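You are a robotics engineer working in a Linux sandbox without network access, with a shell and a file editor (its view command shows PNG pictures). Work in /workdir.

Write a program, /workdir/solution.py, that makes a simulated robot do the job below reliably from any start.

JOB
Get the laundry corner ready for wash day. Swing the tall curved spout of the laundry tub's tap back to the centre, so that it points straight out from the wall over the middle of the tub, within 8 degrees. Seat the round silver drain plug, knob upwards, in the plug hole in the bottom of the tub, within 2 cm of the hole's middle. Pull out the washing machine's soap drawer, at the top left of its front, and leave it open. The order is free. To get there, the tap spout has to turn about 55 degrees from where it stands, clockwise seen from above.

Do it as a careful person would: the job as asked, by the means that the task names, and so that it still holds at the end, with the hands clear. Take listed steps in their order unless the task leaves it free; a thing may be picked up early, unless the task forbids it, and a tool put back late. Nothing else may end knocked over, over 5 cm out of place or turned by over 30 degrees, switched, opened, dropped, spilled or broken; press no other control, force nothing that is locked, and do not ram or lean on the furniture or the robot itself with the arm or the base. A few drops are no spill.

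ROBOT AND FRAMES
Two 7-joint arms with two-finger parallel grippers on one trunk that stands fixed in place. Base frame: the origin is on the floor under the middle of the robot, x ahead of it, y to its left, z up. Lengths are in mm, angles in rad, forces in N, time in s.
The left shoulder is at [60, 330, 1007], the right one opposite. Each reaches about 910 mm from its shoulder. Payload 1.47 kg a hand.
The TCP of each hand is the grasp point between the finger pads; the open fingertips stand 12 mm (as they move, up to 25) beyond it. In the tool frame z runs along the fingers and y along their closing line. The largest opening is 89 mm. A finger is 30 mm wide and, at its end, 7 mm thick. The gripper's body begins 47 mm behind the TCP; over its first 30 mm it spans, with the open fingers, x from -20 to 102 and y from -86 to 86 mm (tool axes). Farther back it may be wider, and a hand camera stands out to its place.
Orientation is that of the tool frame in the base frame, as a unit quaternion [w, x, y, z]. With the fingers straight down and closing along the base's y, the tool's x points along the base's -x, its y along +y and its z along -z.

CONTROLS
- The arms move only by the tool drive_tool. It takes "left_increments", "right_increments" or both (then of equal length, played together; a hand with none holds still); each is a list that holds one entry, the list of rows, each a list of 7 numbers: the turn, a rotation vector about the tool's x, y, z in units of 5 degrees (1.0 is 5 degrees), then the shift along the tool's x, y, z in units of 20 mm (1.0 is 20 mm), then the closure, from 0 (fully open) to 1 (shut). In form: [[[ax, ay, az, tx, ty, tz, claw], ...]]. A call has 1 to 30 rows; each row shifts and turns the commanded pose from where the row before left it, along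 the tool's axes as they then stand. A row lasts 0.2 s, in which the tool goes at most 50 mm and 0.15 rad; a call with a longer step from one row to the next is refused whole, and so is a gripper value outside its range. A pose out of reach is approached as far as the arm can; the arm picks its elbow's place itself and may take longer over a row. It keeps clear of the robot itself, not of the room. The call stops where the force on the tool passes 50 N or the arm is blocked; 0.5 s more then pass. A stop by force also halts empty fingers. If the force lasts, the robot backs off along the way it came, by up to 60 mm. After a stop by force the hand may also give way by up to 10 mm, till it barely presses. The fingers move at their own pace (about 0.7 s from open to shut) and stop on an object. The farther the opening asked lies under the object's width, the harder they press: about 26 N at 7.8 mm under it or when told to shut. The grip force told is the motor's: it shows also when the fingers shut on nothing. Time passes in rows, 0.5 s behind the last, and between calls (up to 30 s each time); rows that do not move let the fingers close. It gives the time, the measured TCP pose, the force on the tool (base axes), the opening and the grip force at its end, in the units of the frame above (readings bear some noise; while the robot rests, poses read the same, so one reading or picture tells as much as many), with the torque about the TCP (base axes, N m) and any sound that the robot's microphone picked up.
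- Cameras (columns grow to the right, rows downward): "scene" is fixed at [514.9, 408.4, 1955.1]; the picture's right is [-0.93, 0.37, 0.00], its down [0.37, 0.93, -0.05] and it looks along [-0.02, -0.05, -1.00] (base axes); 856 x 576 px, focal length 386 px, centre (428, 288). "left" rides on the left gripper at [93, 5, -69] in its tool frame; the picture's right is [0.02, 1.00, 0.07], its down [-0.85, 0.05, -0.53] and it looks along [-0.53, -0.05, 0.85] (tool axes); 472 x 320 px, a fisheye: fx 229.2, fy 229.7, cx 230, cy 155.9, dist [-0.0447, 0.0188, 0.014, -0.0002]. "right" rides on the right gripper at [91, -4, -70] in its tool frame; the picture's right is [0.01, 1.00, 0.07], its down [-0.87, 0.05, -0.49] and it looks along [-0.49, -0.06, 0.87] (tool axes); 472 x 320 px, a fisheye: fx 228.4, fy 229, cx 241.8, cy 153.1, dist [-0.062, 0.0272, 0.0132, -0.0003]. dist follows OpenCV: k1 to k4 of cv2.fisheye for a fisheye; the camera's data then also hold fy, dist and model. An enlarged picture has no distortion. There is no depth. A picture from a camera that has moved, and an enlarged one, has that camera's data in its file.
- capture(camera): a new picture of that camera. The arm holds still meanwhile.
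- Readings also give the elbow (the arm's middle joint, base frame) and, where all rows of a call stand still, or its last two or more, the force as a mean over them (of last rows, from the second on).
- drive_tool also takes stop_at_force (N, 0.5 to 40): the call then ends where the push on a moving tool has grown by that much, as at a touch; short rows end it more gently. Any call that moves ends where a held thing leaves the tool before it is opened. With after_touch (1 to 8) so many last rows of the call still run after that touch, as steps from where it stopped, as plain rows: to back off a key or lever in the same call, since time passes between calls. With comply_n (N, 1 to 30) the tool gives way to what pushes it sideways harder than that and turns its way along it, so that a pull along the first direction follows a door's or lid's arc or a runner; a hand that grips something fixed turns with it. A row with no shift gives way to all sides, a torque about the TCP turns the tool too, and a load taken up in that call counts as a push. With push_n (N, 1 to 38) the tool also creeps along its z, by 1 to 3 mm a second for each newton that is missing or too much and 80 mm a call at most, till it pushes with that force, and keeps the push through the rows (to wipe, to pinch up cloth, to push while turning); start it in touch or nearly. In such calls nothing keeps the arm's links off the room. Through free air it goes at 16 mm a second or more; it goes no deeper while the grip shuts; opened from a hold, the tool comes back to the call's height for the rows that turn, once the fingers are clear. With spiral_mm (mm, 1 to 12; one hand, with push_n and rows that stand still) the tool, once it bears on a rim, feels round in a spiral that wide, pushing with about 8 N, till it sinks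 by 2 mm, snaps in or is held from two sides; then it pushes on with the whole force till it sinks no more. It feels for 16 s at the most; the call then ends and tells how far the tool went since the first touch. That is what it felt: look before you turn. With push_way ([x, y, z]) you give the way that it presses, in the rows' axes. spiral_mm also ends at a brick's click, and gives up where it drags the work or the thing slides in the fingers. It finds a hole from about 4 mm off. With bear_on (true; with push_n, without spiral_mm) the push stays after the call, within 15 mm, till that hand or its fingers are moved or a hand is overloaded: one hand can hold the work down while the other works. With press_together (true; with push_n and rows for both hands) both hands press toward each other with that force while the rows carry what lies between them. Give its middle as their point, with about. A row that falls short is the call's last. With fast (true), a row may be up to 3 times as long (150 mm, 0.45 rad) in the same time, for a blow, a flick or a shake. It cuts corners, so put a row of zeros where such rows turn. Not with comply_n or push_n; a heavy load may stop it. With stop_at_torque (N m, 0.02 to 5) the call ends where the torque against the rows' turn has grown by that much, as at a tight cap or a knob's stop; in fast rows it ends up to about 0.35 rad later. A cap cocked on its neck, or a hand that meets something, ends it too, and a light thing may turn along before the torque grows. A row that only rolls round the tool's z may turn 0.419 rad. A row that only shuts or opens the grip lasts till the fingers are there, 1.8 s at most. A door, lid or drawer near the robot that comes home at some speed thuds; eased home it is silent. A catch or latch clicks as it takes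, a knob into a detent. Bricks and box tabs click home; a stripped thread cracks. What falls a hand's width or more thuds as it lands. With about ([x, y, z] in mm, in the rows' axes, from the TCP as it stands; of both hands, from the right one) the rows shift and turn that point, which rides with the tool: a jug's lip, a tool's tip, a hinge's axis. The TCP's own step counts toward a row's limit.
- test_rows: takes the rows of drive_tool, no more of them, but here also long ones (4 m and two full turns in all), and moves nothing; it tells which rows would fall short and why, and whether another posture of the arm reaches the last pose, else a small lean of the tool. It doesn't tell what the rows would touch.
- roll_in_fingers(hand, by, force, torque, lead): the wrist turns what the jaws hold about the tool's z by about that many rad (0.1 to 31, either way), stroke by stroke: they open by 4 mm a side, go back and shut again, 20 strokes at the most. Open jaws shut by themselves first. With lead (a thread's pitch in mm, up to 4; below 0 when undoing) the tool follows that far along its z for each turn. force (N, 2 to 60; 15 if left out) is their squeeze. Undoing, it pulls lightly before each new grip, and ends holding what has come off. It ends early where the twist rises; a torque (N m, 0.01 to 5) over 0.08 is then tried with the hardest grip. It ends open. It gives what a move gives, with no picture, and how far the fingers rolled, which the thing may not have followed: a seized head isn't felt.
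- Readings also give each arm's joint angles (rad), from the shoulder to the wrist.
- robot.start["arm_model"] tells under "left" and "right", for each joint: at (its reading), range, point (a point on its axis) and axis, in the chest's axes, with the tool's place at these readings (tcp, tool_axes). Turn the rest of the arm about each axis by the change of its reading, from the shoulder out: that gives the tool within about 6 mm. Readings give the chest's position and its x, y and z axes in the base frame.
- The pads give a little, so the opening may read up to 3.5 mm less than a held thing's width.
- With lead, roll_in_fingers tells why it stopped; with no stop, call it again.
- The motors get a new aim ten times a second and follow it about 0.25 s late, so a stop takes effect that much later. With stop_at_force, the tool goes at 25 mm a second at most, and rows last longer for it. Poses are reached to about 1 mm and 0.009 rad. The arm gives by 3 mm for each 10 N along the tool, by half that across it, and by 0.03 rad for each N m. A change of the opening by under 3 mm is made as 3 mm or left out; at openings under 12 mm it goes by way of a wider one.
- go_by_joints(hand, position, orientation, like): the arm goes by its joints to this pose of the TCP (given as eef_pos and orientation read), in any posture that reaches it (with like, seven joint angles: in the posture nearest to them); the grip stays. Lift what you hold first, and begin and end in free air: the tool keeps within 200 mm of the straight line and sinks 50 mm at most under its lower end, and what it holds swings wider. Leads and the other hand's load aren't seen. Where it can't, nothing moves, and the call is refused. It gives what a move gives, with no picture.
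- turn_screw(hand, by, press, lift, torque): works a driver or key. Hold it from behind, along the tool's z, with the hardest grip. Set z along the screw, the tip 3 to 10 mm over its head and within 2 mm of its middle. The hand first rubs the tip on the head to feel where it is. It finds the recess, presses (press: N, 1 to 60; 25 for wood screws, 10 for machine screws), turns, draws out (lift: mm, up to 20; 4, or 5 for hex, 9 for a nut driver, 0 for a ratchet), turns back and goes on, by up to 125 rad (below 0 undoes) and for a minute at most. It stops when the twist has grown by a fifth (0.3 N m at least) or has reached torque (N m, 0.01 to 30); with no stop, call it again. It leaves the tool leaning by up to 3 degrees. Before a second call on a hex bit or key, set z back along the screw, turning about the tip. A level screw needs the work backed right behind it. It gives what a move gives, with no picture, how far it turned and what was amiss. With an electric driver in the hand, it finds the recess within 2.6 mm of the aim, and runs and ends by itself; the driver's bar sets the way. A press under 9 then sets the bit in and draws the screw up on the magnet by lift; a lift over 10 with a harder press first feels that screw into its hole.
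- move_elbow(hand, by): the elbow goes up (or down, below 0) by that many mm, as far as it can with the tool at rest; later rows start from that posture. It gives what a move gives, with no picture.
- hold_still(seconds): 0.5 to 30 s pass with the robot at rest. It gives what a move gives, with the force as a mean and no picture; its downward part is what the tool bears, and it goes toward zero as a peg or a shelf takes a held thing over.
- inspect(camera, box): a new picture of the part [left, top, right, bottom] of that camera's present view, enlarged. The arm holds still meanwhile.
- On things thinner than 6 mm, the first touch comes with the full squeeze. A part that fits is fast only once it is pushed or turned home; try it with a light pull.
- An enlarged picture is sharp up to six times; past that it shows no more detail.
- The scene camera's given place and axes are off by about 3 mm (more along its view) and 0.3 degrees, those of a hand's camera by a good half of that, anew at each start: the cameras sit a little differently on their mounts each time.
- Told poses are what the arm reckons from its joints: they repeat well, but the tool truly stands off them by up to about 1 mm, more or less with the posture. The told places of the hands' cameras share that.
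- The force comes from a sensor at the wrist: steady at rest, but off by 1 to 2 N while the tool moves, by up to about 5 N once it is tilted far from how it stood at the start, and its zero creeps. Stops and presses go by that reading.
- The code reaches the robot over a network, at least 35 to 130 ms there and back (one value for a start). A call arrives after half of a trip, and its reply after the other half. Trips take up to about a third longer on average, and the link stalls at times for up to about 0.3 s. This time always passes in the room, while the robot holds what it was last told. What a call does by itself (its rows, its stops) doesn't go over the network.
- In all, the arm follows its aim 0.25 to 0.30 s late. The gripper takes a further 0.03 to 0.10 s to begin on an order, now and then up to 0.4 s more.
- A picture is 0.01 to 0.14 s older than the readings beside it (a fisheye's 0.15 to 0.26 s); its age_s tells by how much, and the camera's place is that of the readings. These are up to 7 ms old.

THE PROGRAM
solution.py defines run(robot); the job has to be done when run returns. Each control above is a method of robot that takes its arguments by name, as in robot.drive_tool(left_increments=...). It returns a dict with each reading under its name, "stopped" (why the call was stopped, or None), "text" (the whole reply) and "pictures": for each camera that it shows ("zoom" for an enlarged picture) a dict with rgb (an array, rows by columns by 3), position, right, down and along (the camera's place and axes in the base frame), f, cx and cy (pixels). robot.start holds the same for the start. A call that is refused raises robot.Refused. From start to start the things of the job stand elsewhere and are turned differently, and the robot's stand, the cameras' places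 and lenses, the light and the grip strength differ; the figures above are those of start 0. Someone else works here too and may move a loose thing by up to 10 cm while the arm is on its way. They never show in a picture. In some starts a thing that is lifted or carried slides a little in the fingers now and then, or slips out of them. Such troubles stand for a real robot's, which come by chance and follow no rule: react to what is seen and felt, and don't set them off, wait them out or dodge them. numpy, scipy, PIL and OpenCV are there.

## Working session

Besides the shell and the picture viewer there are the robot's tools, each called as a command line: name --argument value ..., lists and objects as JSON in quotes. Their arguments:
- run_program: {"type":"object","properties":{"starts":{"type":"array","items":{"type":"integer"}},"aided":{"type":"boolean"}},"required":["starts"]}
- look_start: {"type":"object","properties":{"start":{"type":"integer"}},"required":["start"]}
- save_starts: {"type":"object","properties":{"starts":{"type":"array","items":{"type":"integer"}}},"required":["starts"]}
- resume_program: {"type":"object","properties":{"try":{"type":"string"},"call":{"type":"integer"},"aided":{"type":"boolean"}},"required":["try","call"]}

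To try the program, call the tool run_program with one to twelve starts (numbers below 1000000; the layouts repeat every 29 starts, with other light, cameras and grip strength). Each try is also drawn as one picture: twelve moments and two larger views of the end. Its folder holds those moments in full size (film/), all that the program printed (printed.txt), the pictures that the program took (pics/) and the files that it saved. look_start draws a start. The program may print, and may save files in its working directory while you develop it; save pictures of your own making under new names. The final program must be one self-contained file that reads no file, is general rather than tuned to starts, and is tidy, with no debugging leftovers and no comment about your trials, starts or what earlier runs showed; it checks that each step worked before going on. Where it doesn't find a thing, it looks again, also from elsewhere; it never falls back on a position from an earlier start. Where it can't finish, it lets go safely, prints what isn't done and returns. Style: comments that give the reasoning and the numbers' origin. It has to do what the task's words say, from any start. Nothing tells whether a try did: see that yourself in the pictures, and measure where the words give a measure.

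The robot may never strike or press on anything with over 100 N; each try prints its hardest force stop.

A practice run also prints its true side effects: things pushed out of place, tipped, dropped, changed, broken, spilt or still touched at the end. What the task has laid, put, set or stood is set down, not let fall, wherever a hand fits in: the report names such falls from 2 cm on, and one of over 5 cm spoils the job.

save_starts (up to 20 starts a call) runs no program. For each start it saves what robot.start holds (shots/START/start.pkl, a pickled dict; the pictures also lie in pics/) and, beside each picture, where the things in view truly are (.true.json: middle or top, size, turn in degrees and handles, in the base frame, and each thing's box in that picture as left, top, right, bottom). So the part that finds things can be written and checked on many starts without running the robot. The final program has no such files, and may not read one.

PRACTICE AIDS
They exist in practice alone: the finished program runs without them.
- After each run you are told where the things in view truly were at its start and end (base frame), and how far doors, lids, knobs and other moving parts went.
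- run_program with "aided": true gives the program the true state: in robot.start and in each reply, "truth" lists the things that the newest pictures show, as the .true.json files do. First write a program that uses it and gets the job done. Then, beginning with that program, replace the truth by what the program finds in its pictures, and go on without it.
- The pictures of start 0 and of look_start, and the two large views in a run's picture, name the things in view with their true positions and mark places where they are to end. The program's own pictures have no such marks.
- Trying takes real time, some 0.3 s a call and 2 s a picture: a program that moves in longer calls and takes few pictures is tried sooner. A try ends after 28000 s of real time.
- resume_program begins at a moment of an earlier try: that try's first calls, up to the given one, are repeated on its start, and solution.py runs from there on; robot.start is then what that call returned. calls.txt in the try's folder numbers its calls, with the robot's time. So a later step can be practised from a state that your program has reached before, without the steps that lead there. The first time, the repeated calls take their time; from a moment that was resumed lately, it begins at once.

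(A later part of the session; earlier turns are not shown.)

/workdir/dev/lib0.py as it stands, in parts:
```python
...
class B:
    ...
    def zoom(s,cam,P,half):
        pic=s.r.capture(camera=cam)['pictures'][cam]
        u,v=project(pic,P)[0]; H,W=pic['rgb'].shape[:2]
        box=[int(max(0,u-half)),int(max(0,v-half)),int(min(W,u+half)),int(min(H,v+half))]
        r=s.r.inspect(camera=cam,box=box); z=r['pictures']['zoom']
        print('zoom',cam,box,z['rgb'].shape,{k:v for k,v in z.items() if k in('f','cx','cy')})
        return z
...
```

resume_program --try "052_start717" --call 22

```text
start 717: the program ran to its end; ended at 36 s after 1 calls; force stops 0; side effects: tub drain plug is still touched; picture: runs/053_start717/film.png
truly, at the start (base frame, mm): tap spout middle [722.0, 739.0, 1121.0], turned to 55.0 degrees (shut 0.0, open 60.0); plug middle [759.0, 183.0, 854.0], turned 158.0 degrees; laundry tub plug hole top [509.0, 636.0, 541.0], turned -48.0 degrees; washing machine soap drawer middle [715.0, 117.0, 760.0], slid to 0.0 (shut 0.0, open 200.0); fuse box cover middle [-162.0, 460.0, 1397.0], turned to -0.0 degrees (shut 0.0, open 100.0)
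truly, at the end (base frame, mm): tap spout middle [722.0, 739.0, 1121.0], turned to 55.0 degrees (shut 0.0, open 60.0); plug middle [758.0, 181.0, 899.0], turned 158.0 degrees; laundry tub plug hole top [509.0, 636.0, 541.0], turned -48.0 degrees; washing machine soap drawer middle [715.0, 117.0, 760.0], slid to 0.0 (shut 0.0, open 200.0); scrubbing brush middle [931.0, 172.0, 883.0], turned -48.0 degrees; detergent cup middle [999.0, 346.0, 876.0], turned -20.0 degrees; washing machine program dial middle [766.0, -79.0, 767.0], turned to 0.0 degrees (shut 0.0, open 315.0); washing machine power button middle [875.0, -190.0, 751.0], slid to -0.0 (shut 0.0, open 2.0)
truly, parts that move: tap spout turns from 0 (shut) to 60 (open) degrees: 55 at the start, 55 to 55 on the way, 55 at the end; washing machine soap drawer slides from 0 (shut) to 200 (open) mm: 0 at the start, 0 to 0 on the way, 0 at the end; fuse box cover turns from 0 (shut) to 100 (open) degrees: -0 at the start, -0 to -0 on the way, -0 at the end; hot tap turns from 0 (shut) to 85 (open) degrees: 0 at the start, 0 to 0 on the way, 0 at the end; cold tap turns from 0 (shut) to 85 (open) degrees: 0 at the start, 0 to 0 on the way, 0 at the end; washing machine program dial turns from 0 (shut) to 315 (open) degrees: 0 at the start, 0 to 0 on the way, 0 at the end; washing machine power button slides from 0 (shut) to 2 (open) mm: -0 at the start, -0 to -0 on the way, -0 at the end
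time: 36.4
left_eef_pos: [758.7, 180.4, 920.6]
left_orientation: [0.016, 0.961, -0.272, 0.057]
left_wrist_force: [0.2, 0.1, -1.1]
left_wrist_torque: [-0.02, 0.02, 0.0]
left_width: 20.4
left_finger_force: 20.7
left_joint angles: [0.148, 0.89, 0.103, 0.888, -0.042, 1.255, -0.332]
left_elbow: [317.0, 285.9, 1151.0]
right_eef_pos: [142.9, -638.2, 1206.9]
right_orientation: [0.0, 0.794, -0.607, 0.001]
right_wrist_force: [0.2, -0.1, -0.1]
right_wrist_torque: [0.01, 0.03, 0.0]
right_width: 88.8
right_finger_force: 0.0
right_joint angles: [-0.604, -0.489, -0.445, 1.738, -0.211, 1.843, 0.246]
right_elbow: [-31.9, -294.1, 1288.1]
left joints allow a turn about the tool's z of: [2.967, -3.665]
chest position: [0.0, -0.1, 1006.9]
chest axes: [[1.0, 0.0, -0.0001], [0.0, 1.0, 0.0], [0.0001, 0.0, 1.0]]
```

resume_program --try "052_start717" --call 23

```text
start 717: the program ran to its end; ended at 38 s after 1 calls; force stops 0; side effects: tub drain plug on the floor; tub drain plug was dropped, not set down; picture: runs/054_start717/film.png
truly, at the start (base frame, mm): tap spout middle [722.0, 739.0, 1121.0], turned to 55.0 degrees (shut 0.0, open 60.0); plug middle [759.0, 183.0, 854.0], turned 158.0 degrees; laundry tub plug hole top [509.0, 636.0, 541.0], turned -48.0 degrees; washing machine soap drawer middle [715.0, 117.0, 760.0], slid to 0.0 (shut 0.0, open 200.0); fuse box cover middle [-162.0, 460.0, 1397.0], turned to -0.0 degrees (shut 0.0, open 100.0)
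truly, at the end (base frame, mm): tap spout middle [722.0, 739.0, 1121.0], turned to 55.0 degrees (shut 0.0, open 60.0); plug middle [647.0, 364.0, 20.0], turned 129.0 degrees; laundry tub plug hole top [509.0, 636.0, 541.0], turned -48.0 degrees; washing machine soap drawer middle [715.0, 117.0, 760.0], slid to 0.0 (shut 0.0, open 200.0); scrubbing brush middle [931.0, 172.0, 883.0], turned -48.0 degrees; detergent cup middle [999.0, 346.0, 876.0], turned -20.0 degrees; cold tap middle [755.0, 769.0, 921.0], turned to 0.0 degrees (shut 0.0, open 85.0)
truly, parts that move: tap spout turns from 0 (shut) to 60 (open) degrees: 55 at the start, 55 to 55 on the way, 55 at the end; washing machine soap drawer slides from 0 (shut) to 200 (open) mm: 0 at the start, 0 to 0 on the way, 0 at the end; fuse box cover turns from 0 (shut) to 100 (open) degrees: -0 at the start, -0 to -0 on the way, -0 at the end; washing machine program dial turns from 0 (shut) to 315 (open) degrees: 0 at the start, 0 to 0 on the way, 0 at the end; washing machine power button slides from 0 (shut) to 2 (open) mm: -0 at the start, -0 to -0 on the way, -0 at the end; cold tap turns from 0 (shut) to 85 (open) degrees: 0 at the start, 0 to 0 on the way, 0 at the end
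time: 38.1
left_eef_pos: [647.8, 380.8, 920.6]
left_orientation: [0.016, 0.965, -0.253, 0.062]
left_wrist_force: [0.2, -0.2, -0.3]
left_wrist_torque: [0.01, 0.03, 0.0]
left_width: 0.0
left_finger_force: 15.7
left_joint angles: [-0.175, 0.365, 0.073, 1.733, 0.058, 0.941, -0.651]
left_elbow: [212.0, 352.9, 1262.0]
right_eef_pos: [143.1, -638.3, 1206.7]
right_orientation: [-0.001, 0.794, -0.607, 0.0]
right_wrist_force: [0.1, -0.2, -0.1]
right_wrist_torque: [0.02, 0.02, 0.0]
right_width: 88.8
right_finger_force: 0.0
right_joint angles: [-0.604, -0.489, -0.445, 1.74, -0.209, 1.843, 0.246]
right_elbow: [-31.9, -294.1, 1288.1]
left joints allow a turn about the tool's z of: [2.967, -4.189]
chest position: [-0.1, -0.2, 1006.9]
chest axes: [[1.0, 0.0001, 0.0], [-0.0001, 1.0, 0.0001], [0.0, -0.0001, 1.0]]
heard: thud
stopped in row 6 (left hand): the held thing left the tool; the commanded pose is now the measured one
```

resume_program --try "052_start717" --call 21

```text
start 717: the program ran to its end; ended at 35 s after 1 calls; force stops 0; side effects: tub drain plug is still touched; picture: runs/055_start717/film.png
truly, at the start (base frame, mm): tap spout middle [722.0, 739.0, 1121.0], turned to 55.0 degrees (shut 0.0, open 60.0); plug middle [759.0, 183.0, 854.0], turned 158.0 degrees; laundry tub plug hole top [509.0, 636.0, 541.0], turned -48.0 degrees; washing machine soap drawer middle [715.0, 117.0, 760.0], slid to 0.0 (shut 0.0, open 200.0); fuse box cover middle [-162.0, 460.0, 1397.0], turned to -0.0 degrees (shut 0.0, open 100.0)
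truly, at the end (base frame, mm): tap spout middle [722.0, 739.0, 1121.0], turned to 55.0 degrees (shut 0.0, open 60.0); plug middle [758.0, 181.0, 854.0], turned 158.0 degrees; laundry tub plug hole top [509.0, 636.0, 541.0], turned -48.0 degrees; washing machine soap drawer middle [715.0, 117.0, 760.0], slid to 0.0 (shut 0.0, open 200.0); scrubbing brush middle [931.0, 172.0, 883.0], turned -48.0 degrees; washing machine program dial middle [766.0, -79.0, 767.0], turned to 0.0 degrees (shut 0.0, open 315.0); detergent cup middle [999.0, 346.0, 876.0], turned -20.0 degrees; washing machine power button middle [875.0, -190.0, 751.0], slid to -0.0 (shut 0.0, open 2.0)
truly, parts that move: tap spout turns from 0 (shut) to 60 (open) degrees: 55 at the start, 55 to 55 on the way, 55 at the end; washing machine soap drawer slides from 0 (shut) to 200 (open) mm: 0 at the start, 0 to 0 on the way, 0 at the end; fuse box cover turns from 0 (shut) to 100 (open) degrees: -0 at the start, -0 to -0 on the way, -0 at the end; hot tap turns from 0 (shut) to 85 (open) degrees: 0 at the start, 0 to 0 on the way, 0 at the end; cold tap turns from 0 (shut) to 85 (open) degrees: 0 at the start, 0 to 0 on the way, 0 at the end; washing machine program dial turns from 0 (shut) to 315 (open) degrees: 0 at the start, 0 to 0 on the way, 0 at the end; washing machine power button slides from 0 (shut) to 2 (open) mm: -0 at the start, -0 to -0 on the way, -0 at the end
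time: 35.0
left_eef_pos: [758.3, 180.7, 875.8]
left_orientation: [0.016, 0.961, -0.272, 0.057]
left_wrist_force: [0.1, 0.1, 0.0]
left_mean force: [0.06, 0.07, -0.02]
left_wrist_torque: [0.03, 0.02, 0.01]
left_width: 20.4
left_finger_force: 20.9
left_joint angles: [0.145, 0.901, 0.101, 0.998, -0.044, 1.134, -0.332]
left_elbow: [317.9, 287.1, 1148.1]
right_eef_pos: [143.0, -638.4, 1206.8]
right_orientation: [0.0, 0.794, -0.607, 0.001]
right_wrist_force: [0.1, -0.2, -0.1]
right_mean force: [0.13, -0.12, -0.03]
right_wrist_torque: [0.04, 0.02, 0.01]
right_width: 88.8
right_finger_force: 0.0
right_joint angles: [-0.604, -0.489, -0.445, 1.738, -0.211, 1.843, 0.246]
right_elbow: [-32.0, -294.1, 1287.9]
left joints allow a turn about the tool's z of: [2.967, -3.665]
chest position: [-0.1, -0.1, 1006.9]
chest axes: [[1.0, 0.0, 0.0], [0.0, 1.0, 0.0], [0.0, 0.0, 1.0]]
```

```bash
cd /workdir && cp dev/final_e.py solution.py && ls -d runs/05[3-9]* && ls runs/053*
```

```text
runs/053_start717
runs/054_start717
runs/055_start717
calls.txt
film
film.png
held717.png
pics
printed.txt
solution.py
```

View /workdir/runs/053_start717/held717.png

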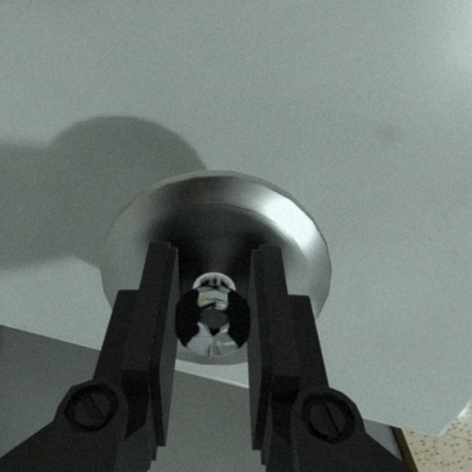

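```bash
cd /workdir && cmp solution.py dev/final_e.py && sed -n 64,312p solution.py; python3 -m pyflakes solution.py 2>&1 | head; grep -n "open(\|pickle\|import " solution.py
```

```text
        return (points - self.origin) @ self.axes


# ---------------------------------------------------------------- outlines
# An outline is an array with a row for each point: its place (3), the edge's direction (3) and
# the direction in which the picture gets lighter across the edge (3; zero where either may be).

def line(a, b, light=0 * X, step=10):
    a, b = np.array(a, float), np.array(b, float)
    points = np.linspace(a, b, max(2, int(np.linalg.norm(b - a) / step)))
    return np.hstack([points, np.tile(np.r_[unit(b - a), light], (len(points), 1))])


def ring(radius, z=0, light_outside=0, count=48):
    angles = np.linspace(0, 2 * np.pi, count, endpoint=False)
    out = np.c_[np.cos(angles), np.sin(angles), 0 * angles]
    return np.hstack([radius * out + z * Z, np.cross(Z, out), light_outside * out])


def moved(outline, shift, axes=np.eye(3)):
    result = (outline.reshape(-1, 3) @ axes.T).reshape(-1, 9)
    result[:, :3] += shift
    return result


def furniture_outline():
    """The machine's top and the tub's rim, both lighter than what lies beside them."""
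    left, right, front, back = TOP_LEFT, TOP_RIGHT, TOP_FRONT, TOP_BACK
    edges = [line((left, front, TOP_Z), (left, back, TOP_Z), X),
             line((right, front, TOP_Z), (right, back, TOP_Z), -X),
             line((left, front, TOP_Z), (right, front, TOP_Z), Y),
             line((left, back, TOP_Z), (right, back, TOP_Z), -Y)]
    for inset, sign in ((0, 1), (RIM_WIDTH, -1)):
        x, y, corner = TUB_HALF - inset, TUB_FRONT + inset, 35    # the corners are rounded
        edges += [line((-x, y + corner, RIM_Z), (-x, TUB_BACK - corner, RIM_Z), sign * X),
                  line((x, y + corner, RIM_Z), (x, TUB_BACK - corner, RIM_Z), -sign * X),
                  line((corner - x, y, RIM_Z), (x - corner, y, RIM_Z), sign * Y)]
    return np.vstack(edges)


def spout_axis(angle):
    """Points along the middle of the spout; at angle 0 it points straight out from the wall."""
    r = SPOUT_REACH / 2
    bend = np.linspace(0, np.pi, 25)
    out = np.r_[np.zeros(8), r - r * np.cos(bend), np.full(4, 2 * r)]
    up = np.r_[np.linspace(420, SPOUT_BEND_Z, 9)[:-1], SPOUT_BEND_Z + r * np.sin(bend),
               np.linspace(SPOUT_BEND_Z, SPOUT_MOUTH_Z, 5)[1:]]
    return PIVOT + np.outer(out, turn(Z, angle) @ -Y) + np.outer(up, Z)


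def spout_outline(angle, eye):
    """Both sides of the spout's tube as they are seen from the eye."""
    middle = spout_axis(angle)
    along = unit(np.gradient(middle, axis=0))
    side = unit(np.cross(along, middle - eye))
    return np.vstack([np.hstack([middle + s * side, along, 0 * side]) for s in (TUBE_R, -TUBE_R)])


def drawer_outline(opening):
    """The edges of the drawer's panel and handle that show from in front and above."""
    (left, right), (bottom, top), (under, over) = PANEL_X, PANEL_Z, LEDGE_Z
    face = PANEL_Y - opening
    tip, back = face - LEDGE_DEPTH, face + PANEL_THICK - 2      # the back edge is rounded off
    edges = [line((left, back, top), (right, back, top), step=6)]
    edges += [line((x, face, bottom), (x, face, top), step=3) for x in PANEL_X]
    edges += [line((LEDGE_X[0], y, z), (LEDGE_X[1], y, z), step=4)
              for y, z in ((face, over), (tip, over), (tip, under))]
    edges += [line((x, tip, over), (x, y, z), step=2)
              for x in LEDGE_X for y, z in ((face, over), (tip, under))]
    return np.vstack(edges)


FURNITURE = furniture_outline()
DRAIN = np.vstack([ring(DRAIN_RINGS[0], 0, -1, 24), ring(DRAIN_RINGS[1], 0, 1, 24)])
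DISC, KNOB = ring(PLUG_R, PLUG_RIM_Z), ring(KNOB_WIDTH / 2, KNOB_Z)


# ---------------------------------------------------------------- seeing

COLOURED = 0.22     # a saturation above that of tinted greys, and under that of shaded plastic


class View:
    """A picture, with its camera's place and axes expressed in a given frame."""

    def __init__(self, picture, frame):
        self.picture, self.frame = picture, frame
        self.eye = frame.from_base(np.array(picture["position"], float))
        self.axes = np.array([picture[k] for k in ("right", "down", "along")]) @ frame.axes
        self.rgb = np.asarray(picture["rgb"], np.float32)
        # Slopes of the logarithm don't depend on how bright the light is.
        grey = cv2.GaussianBlur(np.log(self.rgb.mean(axis=2) + 15), (0, 0), 0.8)
        self.slopes = np.gradient(grey)[::-1]

    def pixels(self, points):
        p = self.picture
        x, y, z = np.moveaxis((points - self.eye) @ self.axes.T, -1, 0)
        if p.get("model") == "fisheye":
            r = np.hypot(x, y) + 1e-9
            a = np.arctan2(r, z)
            scale = a * (1 + sum(k * a ** (2 * i + 2) for i, k in enumerate(p["dist"]))) / r
        else:
            scale = 1 / np.maximum(z, 1)
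        # The picture's centre is counted from a pixel's corner, an array index from its middle.
        return np.stack([p["cx"] + p["f"] * x * scale,
                         p["cy"] + p.get("fy", p["f"]) * y * scale], axis=-1) - 0.5

    def plan(self, low, high, z, step):
        """The level plane at height z as if seen from above, and the places of its pixels."""
        x, y = np.meshgrid(np.arange(low[0], high[0], step), np.arange(low[1], high[1], step))
        places = np.dstack([x, y, np.full(x.shape, float(z))])
        shrink = step * self.picture["f"] / np.linalg.norm(places.mean(axis=(0, 1)) - self.eye)
        source = cv2.GaussianBlur(self.rgb, (0, 0), max(0.5, shrink / 2))
        return cv2.remap(source, self.pixels(places).astype(np.float32), None,
                         cv2.INTER_LINEAR, borderValue=(np.nan,) * 3), places

    def _trace(self, outline):
        """An outline's pixels, their normals (to the light side) and which have such a side."""
        at = self.pixels(outline[:, :3])
        along = unit(self.pixels(outline[:, :3] + outline[:, 3:6]) - at)
        normal = along[:, ::-1] * [1, -1]
        light = ((self.pixels(outline[:, :3] + outline[:, 6:]) - at) * normal).sum(axis=1)
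        return at, np.where(light[:, None] < 0, -normal, normal), outline[:, 6:].any(axis=1)

    def _slope(self, at):
        return np.stack([map_coordinates(s, [at[..., 1], at[..., 0]], order=1)
                         for s in self.slopes], axis=-1)

    def match(self, outline, play, faint=0.015, steps=None):
        """How well edges follow the outline: 1 if all along, about 0 on clutter or on nothing.

        The outline may shift by play times either of two steps (unless given, 1 mm across the
        view); the best shift is told as well. Slopes under faint, about the grain's, hardly count.
        """
        _, normal, sided = self._trace(outline)
        counts = np.array(list(itertools.product(range(-play, play + 1), repeat=2)))
        shifts = counts @ (self.axes[:2] if steps is None else steps)
        slope = self._slope(self.pixels(outline[:, :3] + shifts[:, None]))
        across, whole = (slope * normal).sum(axis=2), (slope ** 2).sum(axis=2)
        agree = (2 * across ** 2 - whole) / (whole + faint ** 2)
        support = np.where(sided & (across < 0), -abs(agree), agree).mean(axis=1)
        return support.max(), shifts[support.argmax()]

    def support(self, outline, play=0, **more):
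        return self.match(outline, play, **more)[0]

    def fit(self, outline_of, numbers, reaches=(6, 3, 2)):
        """Change the numbers until outline_of(numbers) lies on the edges within reach (pixels)."""
        numbers = first = np.array(numbers, float)
        for reach in reaches:
            at, normal, sided = self._trace(outline_of(numbers))
            offsets = np.linspace(-reach, reach, 41)
            probes = at[:, None] + offsets[:, None] * normal[:, None]
            across = (self._slope(probes) * normal[:, None]).sum(axis=2)
            across = np.where(sided[:, None], across, abs(across))
            best = across.argmax(axis=1)
            seen = (across.max(axis=1) > 0.008) & (best > 0) & (best < len(offsets) - 1)
            edge = probes[np.arange(len(best)), best]

            def misfit(n):
                # The faint pull towards the first guess holds what the edges leave open.
                off = ((self.pixels(outline_of(n)[:, :3]) - edge) * normal).sum(axis=1)
                return np.r_[off[seen], 0.02 * (n - first)]

            numbers = least_squares(misfit, numbers, loss="cauchy", f_scale=reach / 4).x
        return numbers

    def search(self, outlines, low, high, z, step, count):
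        """Slide level outlines over a plane; gives the best matches as (outline's index, place)."""
        image, places = self.plan(low, high, z, step)
        gy, gx = np.nan_to_num(np.gradient(np.log(image.mean(axis=2) + 15)))
        # Doubling the slope's angle makes both senses of an edge count alike.
        field = (gx + 1j * gy) ** 2 / (gx ** 2 + gy ** 2 + 0.02 ** 2)
        field = np.dstack([field.real, field.imag]).astype(np.float32)
        found = []
        for index, outline in enumerate(outlines):
            cells = np.round(outline[:, :2] / step).astype(int)
            half = abs(cells).max()
            across = -(outline[:, 3] + 1j * outline[:, 4]) ** 2 / len(outline)
            stamp = np.zeros((2 * half + 1, 2 * half + 1, 2), np.float32)
            np.add.at(stamp, (cells[:, 1] + half, cells[:, 0] + half),
                      np.c_[across.real, across.imag])
            padded = np.pad(field, ((half, half), (half, half), (0, 0)))
            match = cv2.matchTemplate(padded, stamp, cv2.TM_CCORR)
            peaks = match == cv2.dilate(match, np.ones((9, 9)))
            values, spots = match[peaks], places[peaks]
            found += [(values[i], index, spots[i]) for i in np.argsort(-values)[:count]]
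        return [entry[1:] for entry in sorted(found, key=lambda entry: -entry[0])[:count]]


def coloured(image):
    """Which pixels aren't grey, once the colour cast (that of the median pixel) is taken out."""
    seen = image[np.isfinite(image[..., 0])] + 10       # the offset calms the grain in the dark
    even = (image + 10) / (np.median(unit(seen), axis=0) if len(seen) else 1)
    return 1 - even.min(axis=2) / even.max(axis=2) > COLOURED


def fit_corner(picture, guess):
    """The corner frame as this picture shows it, and how well the picture supports it."""
    view = View(picture, Frame(0, 0, 0, 0))

    def outline_of(n):
        return moved(np.vstack([FURNITURE, DRAIN]), n[:3], turn(Z, n[3]))

    numbers = view.fit(outline_of, guess, (8, 5, 3, 2))
    return Frame(*numbers), view.support(outline_of(numbers))


def find_corner(picture):
    """Search all places within the arms' reach, and all headings, for the tub and the machine."""
    height = 850    # a washing machine's standard height; the fit then finds the true one
    yaws = np.arange(-180, 180, 2.0)
    middle = FURNITURE[:, :3].mean(axis=0) * [1, 1, 0] + TOP_Z * Z
    outlines = [moved(moved(FURNITURE, -middle), 0, turn(Z, yaw)) for yaw in yaws]
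    view = View(picture, Frame(0, 0, 0, 0))
    fits = [fit_corner(picture, [*(place - turn(Z, yaws[i]) @ middle), yaws[i]])
            for i, place in view.search(outlines, (-700, -1400), (1500, 1400), height, 10, 6)]
    return max(fits, key=lambda fit: fit[1])


def best_of(view, outline_of, values, least, **leeway):
    """The value whose outline the picture supports best, or None if that is less than least."""
    support = np.array([view.support(outline_of(value), **leeway) for value in values])
    return values[support.argmax()] if support.max() >= least else None


def plug_in(view, low, high, floor):
    """Where the plug stands, knob upwards, on this part of a level surface; None if nowhere."""
    image, places = view.plan(low, high, floor + PLUG_RIM_Z, 3)
    colour, found, best = coloured(image), None, 0
    for _, rough in view.search([DISC], low, high, floor + PLUG_RIM_Z, 1.5, 8):
        if colour[np.linalg.norm(places - rough, axis=2) < PLUG_R].mean() > 0.2:
            continue
        # Disc and knob together settle the place; the camera's distance may be 8 mm off.
        sight = unit(rough - view.eye)
        starts = [rough - PLUG_RIM_Z * Z + further * sight for further in range(-8, 9, 4)]
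        matches = [(*view.match(moved(np.r_[DISC, KNOB], start), 9), start) for start in starts]
        support, shift, start = max(matches, key=lambda match: match[0])
        place = start + shift
        disc, knob = (view.support(moved(part, place), 1) for part in (DISC, KNOB))
        # The drain is round and shiny too, but a plug hides the black ring where it covers it.
        covered = DRAIN[np.linalg.norm(DRAIN[:, :2] - place[:2], axis=1) < PLUG_R]
        bare = len(covered) > 12 and view.support(covered, 6, faint=0.08) > 0.7
        # Chrome mirrors its surroundings, so either part alone may be faint.
        if support > best and min(disc, knob) > 0.28 and disc + knob > 0.87 and not bare:
            found, best = place + sight * (floor - place[2]) / sight[2], support
    return found


python3.13: No module named pyflakes
9:import itertools
11:import cv2
12:import numpy as np
13:from scipy.ndimage import map_coordinates
14:from scipy.optimize import least_squares
15:from scipy.spatial.distance import cdist
16:from scipy.spatial.transform import Rotation
1140:def fully_open(body):
1171:    goal = fully_open(body)
```

run_program --starts '[723,724,725,726,727,728,8123,40507,123457,500021,765432,987001]'

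```text
start 723: the program ran to its end; ended at 181 s after 113 calls; force stops 0; side effects: none; picture: runs/056_start723/film.png
truly, at the start (base frame, mm): tap spout middle [692.0, 716.0, 1127.0], turned to 55.0 degrees (shut 0.0, open 60.0); plug middle [787.0, 54.0, 860.0], turned 143.0 degrees; laundry tub plug hole top [478.0, 618.0, 547.0], turned -50.0 degrees; washing machine soap drawer middle [648.0, 75.0, 766.0], slid to 28.1 (shut 0.0, open 200.0)
truly, at the end (base frame, mm): tap spout middle [627.0, 742.0, 1127.0], turned to 0.9 degrees (shut 0.0, open 60.0); plug middle [480.0, 617.0, 560.0], turned -122.0 degrees; laundry tub plug hole top [478.0, 618.0, 547.0], turned -50.0 degrees; washing machine soap drawer middle [522.0, -32.0, 766.0], slid to 194.0 (shut 0.0, open 200.0); fuse box cover middle [-198.0, 458.0, 1404.0], turned to -0.0 degrees (shut 0.0, open 100.0)
truly, parts that move: tap spout turns from 0 (shut) to 60 (open) degrees: 55 at the start, 0.9 to 55.6 on the way, 0.9 at the end; washing machine soap drawer slides from 0 (shut) to 200 (open) mm: 28.1 at the start, 28.1 to 200 on the way, 194 at the end; fuse box cover turns from 0 (shut) to 100 (open) degrees: -0 at the start, -0 to -0 on the way, -0 at the end; hot tap turns from 0 (shut) to 85 (open) degrees: 0 at the start, 0 to 0 on the way, 0 at the end; cold tap turns from 0 (shut) to 85 (open) degrees: 0 at the start, 0 to 0 on the way, 0 at the end; washing machine program dial turns from 0 (shut) to 315 (open) degrees: 0 at the start, 0 to 0 on the way, 0 at the end; washing machine power button slides from 0 (shut) to 2 (open) mm: -0 at the start, -0 to -0 on the way, -0 at the end; washing machine start button slides from 0 (shut) to 2 (open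) mm: -0 at the start, -0 to -0 on the way, -0 at the end
Setback: the plug slipped out of the fingers.
Done.

start 724: the program ran to its end; ended at 159 s after 90 calls; force stops 0; side effects: none; picture: runs/056_start724/film.png
truly, at the start (base frame, mm): tap spout middle [602.0, 792.0, 1124.0], turned to 55.0 degrees (shut 0.0, open 60.0); plug middle [725.0, 7.0, 858.0], turned 135.0 degrees; laundry tub plug hole top [393.0, 682.0, 544.0], turned -47.0 degrees; washing machine soap drawer middle [613.0, 169.0, 764.0], slid to 0.0 (shut 0.0, open 200.0)
truly, at the end (base frame, mm): tap spout middle [534.0, 815.0, 1124.0], turned to 0.5 degrees (shut 0.0, open 60.0); plug middle [398.0, 684.0, 558.0], turned 168.0 degrees; laundry tub plug hole top [393.0, 682.0, 544.0], turned -47.0 degrees; washing machine soap drawer middle [468.0, 32.0, 764.0], slid to 199.6 (shut 0.0, open 200.0)
truly, parts that move: tap spout turns from 0 (shut) to 60 (open) degrees: 55 at the start, 0.5 to 55.8 on the way, 0.5 at the end; washing machine soap drawer slides from 0 (shut) to 200 (open) mm: 0 at the start, 0 to 200 on the way, 199.6 at the end; cold tap turns from 0 (shut) to 85 (open) degrees: 0 at the start, 0 to 0 on the way, 0 at the end; hot tap turns from 0 (shut) to 85 (open) degrees: 0 at the start, 0 to 0 on the way, 0 at the end; washing machine program dial turns from 0 (shut) to 315 (open) degrees: 0 at the start, 0 to 0 on the way, 0 at the end; washer water valve turns from 0 (shut) to 90 (open) degrees: 0 at the start, 0 to 0 on the way, 0 at the end; washing machine door turns from 0 (shut) to 130 (open) degrees: 0 at the start, 0 to 0 on the way, 0 at the end
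Done.

start 725: the program ran to its end; ended at 140 s after 79 calls; force stops 0; side effects: none; picture: runs/056_start725/film.png
truly, at the start (base frame, mm): tap spout middle [665.0, 800.0, 1135.0], turned to 55.0 degrees (shut 0.0, open 60.0); plug middle [760.0, 350.0, 868.0], turned -149.0 degrees; laundry tub plug hole top [457.0, 690.0, 555.0], turned -46.0 degrees; washing machine soap drawer middle [659.0, 159.0, 775.0], slid to 26.7 (shut 0.0, open 200.0)
truly, at the end (base frame, mm): tap spout middle [598.0, 823.0, 1135.0], turned to 0.8 degrees (shut 0.0, open 60.0); plug middle [458.0, 689.0, 569.0], turned -149.0 degrees; laundry tub plug hole top [457.0, 690.0, 555.0], turned -46.0 degrees; washing machine soap drawer middle [538.0, 43.0, 775.0], slid to 194.6 (shut 0.0, open 200.0)
truly, parts that move: tap spout turns from 0 (shut) to 60 (open) degrees: 55 at the start, 0.8 to 55.2 on the way, 0.8 at the end; washing machine soap drawer slides from 0 (shut) to 200 (open) mm: 26.7 at the start, 26.7 to 200 on the way, 194.6 at the end; cold tap turns from 0 (shut) to 85 (open) degrees: 0 at the start, 0 to 0 on the way, 0 at the end; hot tap turns from 0 (shut) to 85 (open) degrees: 0 at the start, 0 to 0 on the way, 0 at the end; washing machine program dial turns from 0 (shut) to 315 (open) degrees: 0 at the start, 0 to 0 on the way, 0 at the end; washing machine door turns from 0 (shut) to 130 (open) degrees: 0 at the start, 0 to 0 on the way, 0 at the end
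Done.

start 726: the program ran to its end; ended at 209 s after 121 calls; force stops 0; side effects: none; picture: runs/056_start726/film.png
truly, at the start (base frame, mm): tap spout middle [698.0, 773.0, 1122.0], turned to 55.0 degrees (shut 0.0, open 60.0); plug middle [765.0, -3.0, 856.0], turned 37.0 degrees; laundry tub plug hole top [482.0, 677.0, 542.0], turned -50.0 degrees; washing machine soap drawer middle [638.0, 125.0, 762.0], slid to 39.4 (shut 0.0, open 200.0)
truly, at the end (base frame, mm): tap spout middle [632.0, 801.0, 1122.0], turned to 0.1 degrees (shut 0.0, open 60.0); plug middle [483.0, 677.0, 556.0], turned 43.0 degrees; laundry tub plug hole top [482.0, 677.0, 542.0], turned -50.0 degrees; washing machine soap drawer middle [518.0, 27.0, 762.0], slid to 194.5 (shut 0.0, open 200.0)
truly, parts that move: tap spout turns from 0 (shut) to 60 (open) degrees: 55 at the start, 0.1 to 55 on the way, 0.1 at the end; washing machine soap drawer slides from 0 (shut) to 200 (open) mm: 39.4 at the start, 39.4 to 200 on the way, 194.5 at the end; cold tap turns from 0 (shut) to 85 (open) degrees: 0 at the start, 0 to 0 on the way, 0 at the end; hot tap turns from 0 (shut) to 85 (open) degrees: 0 at the start, 0 to 0 on the way, 0 at the end; washing machine program dial turns from 0 (shut) to 315 (open) degrees: 0 at the start, 0 to 0 on the way, 0 at the end; washing machine door turns from 0 (shut) to 130 (open) degrees: 0 at the start, 0 to 0 on the way, 0 at the end
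Setback: the plug slipped out of the fingers.
Done.

start 727: the program ran to its end; ended at 146 s after 80 calls; force stops 0; side effects: none; picture: runs/056_start727/film.png
truly, at the start (base frame, mm): tap spout middle [607.0, 852.0, 1126.0], turned to 55.0 degrees (shut 0.0, open 60.0); plug middle [759.0, 289.0, 859.0], turned 131.0 degrees; laundry tub plug hole top [404.0, 731.0, 546.0], turned -44.0 degrees; washing machine soap drawer middle [634.0, 212.0, 765.0], slid to 25.5 (shut 0.0, open 200.0); fuse box cover middle [-250.0, 500.0, 1403.0], turned to -0.0 degrees (shut 0.0, open 100.0)
truly, at the end (base frame, mm): tap spout middle [537.0, 873.0, 1126.0], turned to -0.6 degrees (shut 0.0, open 60.0); plug middle [404.0, 733.0, 559.0], turned 144.0 degrees; laundry tub plug hole top [404.0, 731.0, 546.0], turned -44.0 degrees; washing machine soap drawer middle [518.0, 90.0, 765.0], slid to 194.1 (shut 0.0, open 200.0)
truly, parts that move: tap spout turns from 0 (shut) to 60 (open) degrees: 55 at the start, -0.6 to 55 on the way, -0.6 at the end; washing machine soap drawer slides from 0 (shut) to 200 (open) mm: 25.5 at the start, 24.7 to 200 on the way, 194.1 at the end; fuse box cover turns from 0 (shut) to 100 (open) degrees: -0 at the start, -0 to -0 on the way, -0 at the end; cold tap turns from 0 (shut) to 85 (open) degrees: 0 at the start, 0 to 0 on the way, 0 at the end; hot tap turns from 0 (shut) to 85 (open) degrees: 0 at the start, 0 to 0 on the way, 0 at the end; washing machine program dial turns from 0 (shut) to 315 (open) degrees: 0 at the start, 0 to 0 on the way, 0 at the end; washing machine door turns from 0 (shut) to 130 (open) degrees: 0 at the start, 0 to 0 on the way, 0 at the end
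Done.

start 728: the program ran to its end; ended at 143 s after 86 calls; force stops 0; side effects: none; picture: runs/056_start728/film.png
truly, at the start (base frame, mm): tap spout middle [616.0, 760.0, 1138.0], turned to 55.0 degrees (shut 0.0, open 60.0); plug middle [796.0, 46.0, 871.0], turned -25.0 degrees; laundry tub plug hole top [403.0, 659.0, 558.0], turned -49.0 degrees; washing machine soap drawer middle [602.0, 137.0, 777.0], slid to 0.0 (shut 0.0, open 200.0)
truly, at the end (base frame, mm): tap spout middle [550.0, 785.0, 1138.0], turned to 0.5 degrees (shut 0.0, open 60.0); plug middle [406.0, 662.0, 571.0], turned 72.0 degrees; laundry tub plug hole top [403.0, 659.0, 558.0], turned -49.0 degrees; washing machine soap drawer middle [456.0, 10.0, 777.0], slid to 193.7 (shut 0.0, open 200.0)
truly, parts that move: tap spout turns from 0 (shut) to 60 (open) degrees: 55 at the start, 0.5 to 55.3 on the way, 0.5 at the end; washing machine soap drawer slides from 0 (shut) to 200 (open) mm: 0 at the start, 0 to 200 on the way, 193.7 at the end; cold tap turns from 0 (shut) to 85 (open) degrees: 0 at the start, 0 to 0 on the way, 0 at the end; hot tap turns from 0 (shut) to 85 (open) degrees: 0 at the start, 0 to 0 on the way, 0 at the end; washing machine program dial turns from 0 (shut) to 315 (open) degrees: 0 at the start, 0 to 0 on the way, 0 at the end; washing machine power button slides from 0 (shut) to 2 (open) mm: -0 at the start, -0 to -0 on the way, -0 at the end; washing machine start button slides from 0 (shut) to 2 (open) mm: -0 at the start, -0 to -0 on the way, -0 at the end; washer water valve turns from 0 (shut) to 90 (open) degrees: 0 at the start, 0 to 0 on the way, 0 at the end
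Done.

start 8123: the program ran to its end; ended at 151 s after 83 calls; force stops 0; side effects: none; picture: runs/056_start8123/film.png
truly, at the start (base frame, mm): tap spout middle [654.0, 792.0, 1123.0], turned to 55.0 degrees (shut 0.0, open 60.0); plug middle [833.0, 79.0, 856.0], turned -25.0 degrees; laundry tub plug hole top [441.0, 691.0, 543.0], turned -49.0 degrees; washing machine soap drawer middle [611.0, 145.0, 762.0], slid to 38.2 (shut 0.0, open 200.0)
truly, at the end (base frame, mm): tap spout middle [587.0, 819.0, 1123.0], turned to -0.1 degrees (shut 0.0, open 60.0); plug middle [443.0, 694.0, 556.0], turned 0.0 degrees; laundry tub plug hole top [441.0, 691.0, 543.0], turned -49.0 degrees; washing machine soap drawer middle [494.0, 42.0, 762.0], slid to 194.2 (shut 0.0, open 200.0)
truly, parts that move: tap spout turns from 0 (shut) to 60 (open) degrees: 55 at the start, -0.1 to 55.2 on the way, -0.1 at the end; washing machine soap drawer slides from 0 (shut) to 200 (open) mm: 38.2 at the start, 38.2 to 200 on the way, 194.2 at the end; cold tap turns from 0 (shut) to 85 (open) degrees: 0 at the start, 0 to 0 on the way, 0 at the end; hot tap turns from 0 (shut) to 85 (open) degrees: 0 at the start, 0 to 0 on the way, 0 at the end; washing machine program dial turns from 0 (shut) to 315 (open) degrees: 0 at the start, 0 to 0 on the way, 0 at the end; washing machine power button slides from 0 (shut) to 2 (open) mm: -0 at the start, -0 to -0 on the way, -0 at the end; washing machine start button slides from 0 (shut) to 2 (open) mm: -0 at the start, -0 to -0 on the way, -0 at the end; washing machine door turns from 0 (shut) to 130 (open) degrees: 0 at the start, 0 to 0 on the way, 0 at the end
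Done.

start 40507: the program ran to its end; ended at 141 s after 83 calls; force stops 0; side effects: none; picture: runs/056_start40507/film.png
truly, at the start (base frame, mm): tap spout middle [779.0, 684.0, 1123.0], turned to 55.0 degrees (shut 0.0, open 60.0); plug middle [766.0, 74.0, 856.0], turned 115.0 degrees; laundry tub plug hole top [562.0, 590.0, 543.0], turned -51.0 degrees; washing machine soap drawer middle [718.0, 40.0, 762.0], slid to 34.7 (shut 0.0, open 200.0)
truly, at the end (base frame, mm): tap spout middle [712.0, 713.0, 1123.0], turned to -0.9 degrees (shut 0.0, open 60.0); plug middle [561.0, 592.0, 556.0], turned 121.0 degrees; laundry tub plug hole top [562.0, 590.0, 543.0], turned -51.0 degrees; washing machine soap drawer middle [594.0, -61.0, 762.0], slid to 194.0 (shut 0.0, open 200.0); fuse box cover middle [-116.0, 442.0, 1400.0], turned to -0.0 degrees (shut 0.0, open 100.0)
truly, parts that move: tap spout turns from 0 (shut) to 60 (open) degrees: 55 at the start, -0.9 to 55 on the way, -0.9 at the end; washing machine soap drawer slides from 0 (shut) to 200 (open) mm: 34.7 at the start, 34.7 to 200 on the way, 194 at the end; fuse box cover turns from 0 (shut) to 100 (open) degrees: -0 at the start, -0 to -0 on the way, -0 at the end; cold tap turns from 0 (shut) to 85 (open) degrees: 0 at the start, 0 to 0 on the way, 0 at the end; hot tap turns from 0 (shut) to 85 (open) degrees: 0 at the start, 0 to 0 on the way, 0 at the end; washing machine program dial turns from 0 (shut) to 315 (open) degrees: 0 at the start, 0 to 0 on the way, 0 at the end; washing machine power button slides from 0 (shut) to 2 (open) mm: -0 at the start, -0 to -0 on the way, -0 at the end; washing machine door turns from 0 (shut) to 130 (open)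 degrees: 0 at the start, 0 to 0 on the way, 0 at the end
Done.

start 123457: the program ran to its end; ended at 173 s after 104 calls; force stops 0; side effects: none; picture: runs/056_start123457/film.png
truly, at the start (base frame, mm): tap spout middle [671.0, 762.0, 1123.0], turned to 55.0 degrees (shut 0.0, open 60.0); plug middle [842.0, -98.0, 856.0], turned 114.0 degrees; laundry tub plug hole top [458.0, 661.0, 543.0], turned -49.0 degrees; washing machine soap drawer middle [635.0, 120.0, 763.0], slid to 28.9 (shut 0.0, open 200.0)
truly, at the end (base frame, mm): tap spout middle [604.0, 788.0, 1123.0], turned to 0.1 degrees (shut 0.0, open 60.0); plug middle [459.0, 661.0, 557.0], turned 121.0 degrees; laundry tub plug hole top [458.0, 661.0, 543.0], turned -49.0 degrees; washing machine soap drawer middle [511.0, 12.0, 763.0], slid to 194.2 (shut 0.0, open 200.0)
truly, parts that move: tap spout turns from 0 (shut) to 60 (open) degrees: 55 at the start, 0.1 to 55.2 on the way, 0.1 at the end; washing machine soap drawer slides from 0 (shut) to 200 (open) mm: 28.9 at the start, 28.9 to 200 on the way, 194.2 at the end; cold tap turns from 0 (shut) to 85 (open) degrees: 0 at the start, 0 to 0 on the way, 0 at the end; hot tap turns from 0 (shut) to 85 (open) degrees: 0 at the start, 0 to 0 on the way, 0 at the end; washing machine program dial turns from 0 (shut) to 315 (open) degrees: 0 at the start, 0 to 0 on the way, 0 at the end; washing machine door turns from 0 (shut) to 130 (open) degrees: 0 at the start, 0 to 0 on the way, 0 at the end; washing machine power button slides from 0 (shut) to 2 (open) mm: -0 at the start, -0 to -0 on the way, -0 at the end
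Done.

start 500021: the program ran to its end; ended at 182 s after 108 calls; force stops 0; side effects: none; picture: runs/056_start500021/film.png
truly, at the start (base frame, mm): tap spout middle [55.0, 1062.0, 1130.0], turned to 55.0 degrees (shut 0.0, open 60.0); plug middle [686.0, 685.0, 864.0], turned 20.0 degrees; laundry tub plug hole top [-24.0, 840.0, 550.0], turned -4.0 degrees; washing machine soap drawer middle [484.0, 585.0, 770.0], slid to 27.3 (shut 0.0, open 200.0)
truly, at the end (base frame, mm): tap spout middle [-11.0, 1034.0, 1130.0], turned to -0.5 degrees (shut 0.0, open 60.0); plug middle [-25.0, 839.0, 564.0], turned 129.0 degrees; laundry tub plug hole top [-24.0, 840.0, 550.0], turned -4.0 degrees; washing machine soap drawer middle [472.0, 418.0, 770.0], slid to 194.4 (shut 0.0, open 200.0)
truly, parts that move: tap spout turns from 0 (shut) to 60 (open) degrees: 55 at the start, -0.6 to 55 on the way, -0.5 at the end; washing machine soap drawer slides from 0 (shut) to 200 (open) mm: 27.3 at the start, 27.3 to 200 on the way, 194.4 at the end; cold tap turns from 0 (shut) to 85 (open) degrees: 0 at the start, 0 to 0 on the way, 0 at the end; hot tap turns from 0 (shut) to 85 (open) degrees: 0 at the start, 0 to 0 on the way, 0 at the end; washing machine program dial turns from 0 (shut) to 315 (open) degrees: 0 at the start, 0 to 0 on the way, 0 at the end; washing machine power button slides from 0 (shut) to 2 (open) mm: -0 at the start, -0 to -0 on the way, -0 at the end; washing machine start button slides from 0 (shut) to 2 (open) mm: -0 at the start, -0 to -0 on the way, -0 at the end; washer water valve turns from 0 (shut) to 90 (open) degrees: 0 at the start, 0 to 0 on the way, 0 at the end
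Done.

start 765432: the program ran to its end; ended at 152 s after 80 calls; force stops 0; side effects: none; picture: runs/056_start765432/film.png
truly, at the start (base frame, mm): tap spout middle [745.0, 737.0, 1133.0], turned to 55.0 degrees (shut 0.0, open 60.0); plug middle [827.0, 91.0, 867.0], turned -6.0 degrees; laundry tub plug hole top [529.0, 641.0, 553.0], turned -50.0 degrees; washing machine soap drawer middle [691.0, 93.0, 773.0], slid to 33.3 (shut 0.0, open 200.0)
truly, at the end (base frame, mm): tap spout middle [678.0, 765.0, 1133.0], turned to -0.6 degrees (shut 0.0, open 60.0); plug middle [530.0, 642.0, 567.0], turned -28.0 degrees; laundry tub plug hole top [529.0, 641.0, 553.0], turned -50.0 degrees; washing machine soap drawer middle [567.0, -9.0, 773.0], slid to 194.2 (shut 0.0, open 200.0); fuse box cover middle [-148.0, 487.0, 1410.0], turned to -0.0 degrees (shut 0.0, open 100.0)
truly, parts that move: tap spout turns from 0 (shut) to 60 (open) degrees: 55 at the start, -0.6 to 55.1 on the way, -0.6 at the end; washing machine soap drawer slides from 0 (shut) to 200 (open) mm: 33.3 at the start, 33.3 to 200 on the way, 194.2 at the end; fuse box cover turns from 0 (shut) to 100 (open) degrees: -0 at the start, -0 to -0 on the way, -0 at the end; hot tap turns from 0 (shut) to 85 (open) degrees: 0 at the start, 0 to 0 on the way, 0 at the end; cold tap turns from 0 (shut) to 85 (open) degrees: 0 at the start, 0 to 0 on the way, 0 at the end; washing machine program dial turns from 0 (shut) to 315 (open) degrees: 0 at the start, 0 to 0 on the way, 0 at the end; washing machine power button slides from 0 (shut) to 2 (open) mm: -0 at the start, -0 to -0 on the way, -0 at the end; washing machine start button slides from 0 (shut) to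 2 (open) mm: -0 at the start, -0 to -0 on the way, -0 at the end
Done.

start 987001: the program ran to its end; ended at 154 s after 79 calls; force stops 0; side effects: none; picture: runs/056_start987001/film.png
truly, at the start (base frame, mm): tap spout middle [724.0, 747.0, 1123.0], turned to 55.0 degrees (shut 0.0, open 60.0); plug middle [752.0, 65.0, 857.0], turned -155.0 degrees; laundry tub plug hole top [507.0, 654.0, 543.0], turned -51.0 degrees; washing machine soap drawer middle [687.0, 126.0, 763.0], slid to 0.0 (shut 0.0, open 200.0); fuse box cover middle [-172.0, 510.0, 1400.0], turned to -0.0 degrees (shut 0.0, open 100.0)
truly, at the end (base frame, mm): tap spout middle [657.0, 777.0, 1123.0], turned to -0.5 degrees (shut 0.0, open 60.0); plug middle [505.0, 657.0, 557.0], turned -139.0 degrees; laundry tub plug hole top [507.0, 654.0, 543.0], turned -51.0 degrees; washing machine soap drawer middle [536.0, 4.0, 763.0], slid to 194.3 (shut 0.0, open 200.0); fuse box cover middle [-172.0, 510.0, 1400.0], turned to -0.0 degrees (shut 0.0, open 100.0)
truly, parts that move: tap spout turns from 0 (shut) to 60 (open) degrees: 55 at the start, -0.5 to 55 on the way, -0.5 at the end; washing machine soap drawer slides from 0 (shut) to 200 (open) mm: 0 at the start, 0 to 200 on the way, 194.3 at the end; fuse box cover turns from 0 (shut) to 100 (open) degrees: -0 at the start, -0 to -0 on the way, -0 at the end; cold tap turns from 0 (shut) to 85 (open) degrees: 0 at the start, 0 to 0 on the way, 0 at the end; hot tap turns from 0 (shut) to 85 (open) degrees: 0 at the start, 0 to 0 on the way, 0 at the end; washing machine program dial turns from 0 (shut) to 315 (open) degrees: 0 at the start, 0 to 0 on the way, 0 at the end; washing machine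 power button slides from 0 (shut) to 2 (open) mm: -0 at the start, -0 to -0 on the way, -0 at the end; washing machine door turns from 0 (shut) to 130 (open) degrees: 0 at the start, 0 to 0 on the way, 0 at the end
Done.
```

```bash
cd /workdir && cmp solution.py runs/056_start987001/solution.py && echo same && python3 - <<'EOF'
from PIL import Image, ImageDraw
import glob
W,H=200,150
sheet=Image.new('RGB',(W*7,H*4))
for r,s in enumerate((723,726)):
    fs=sorted(glob.glob(f'runs/056_start{s}/pics/*zoom.png'))[2:16]
    for i,f in enumerate(fs):
        im=Image.open(f).convert('RGB'); im.thumbnail((W,H)); ImageDraw.Draw(im).text((2,2),f'{s} {f[-12:-9]}',fill=(255,0,0))
        sheet.paste(im,(W*(i%7),H*(2*r+i//7)))
sheet.save('dev/slips.png')
EOF
```

```text
same
```

View /workdir/dev/slips.png

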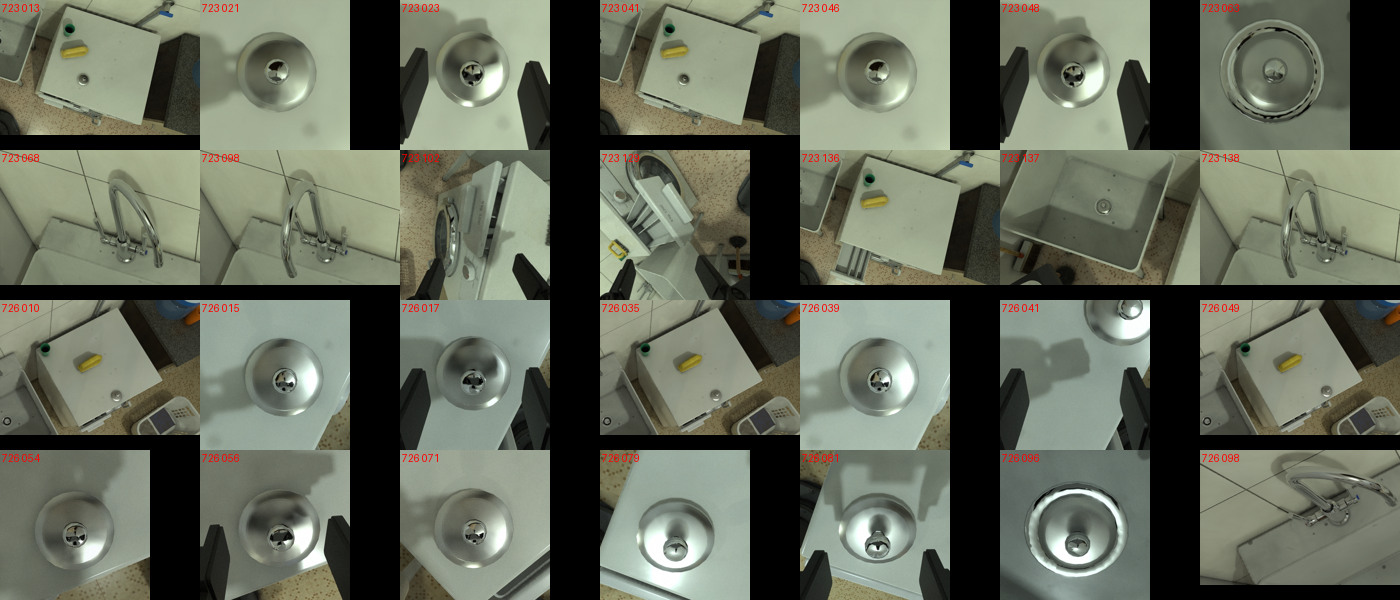

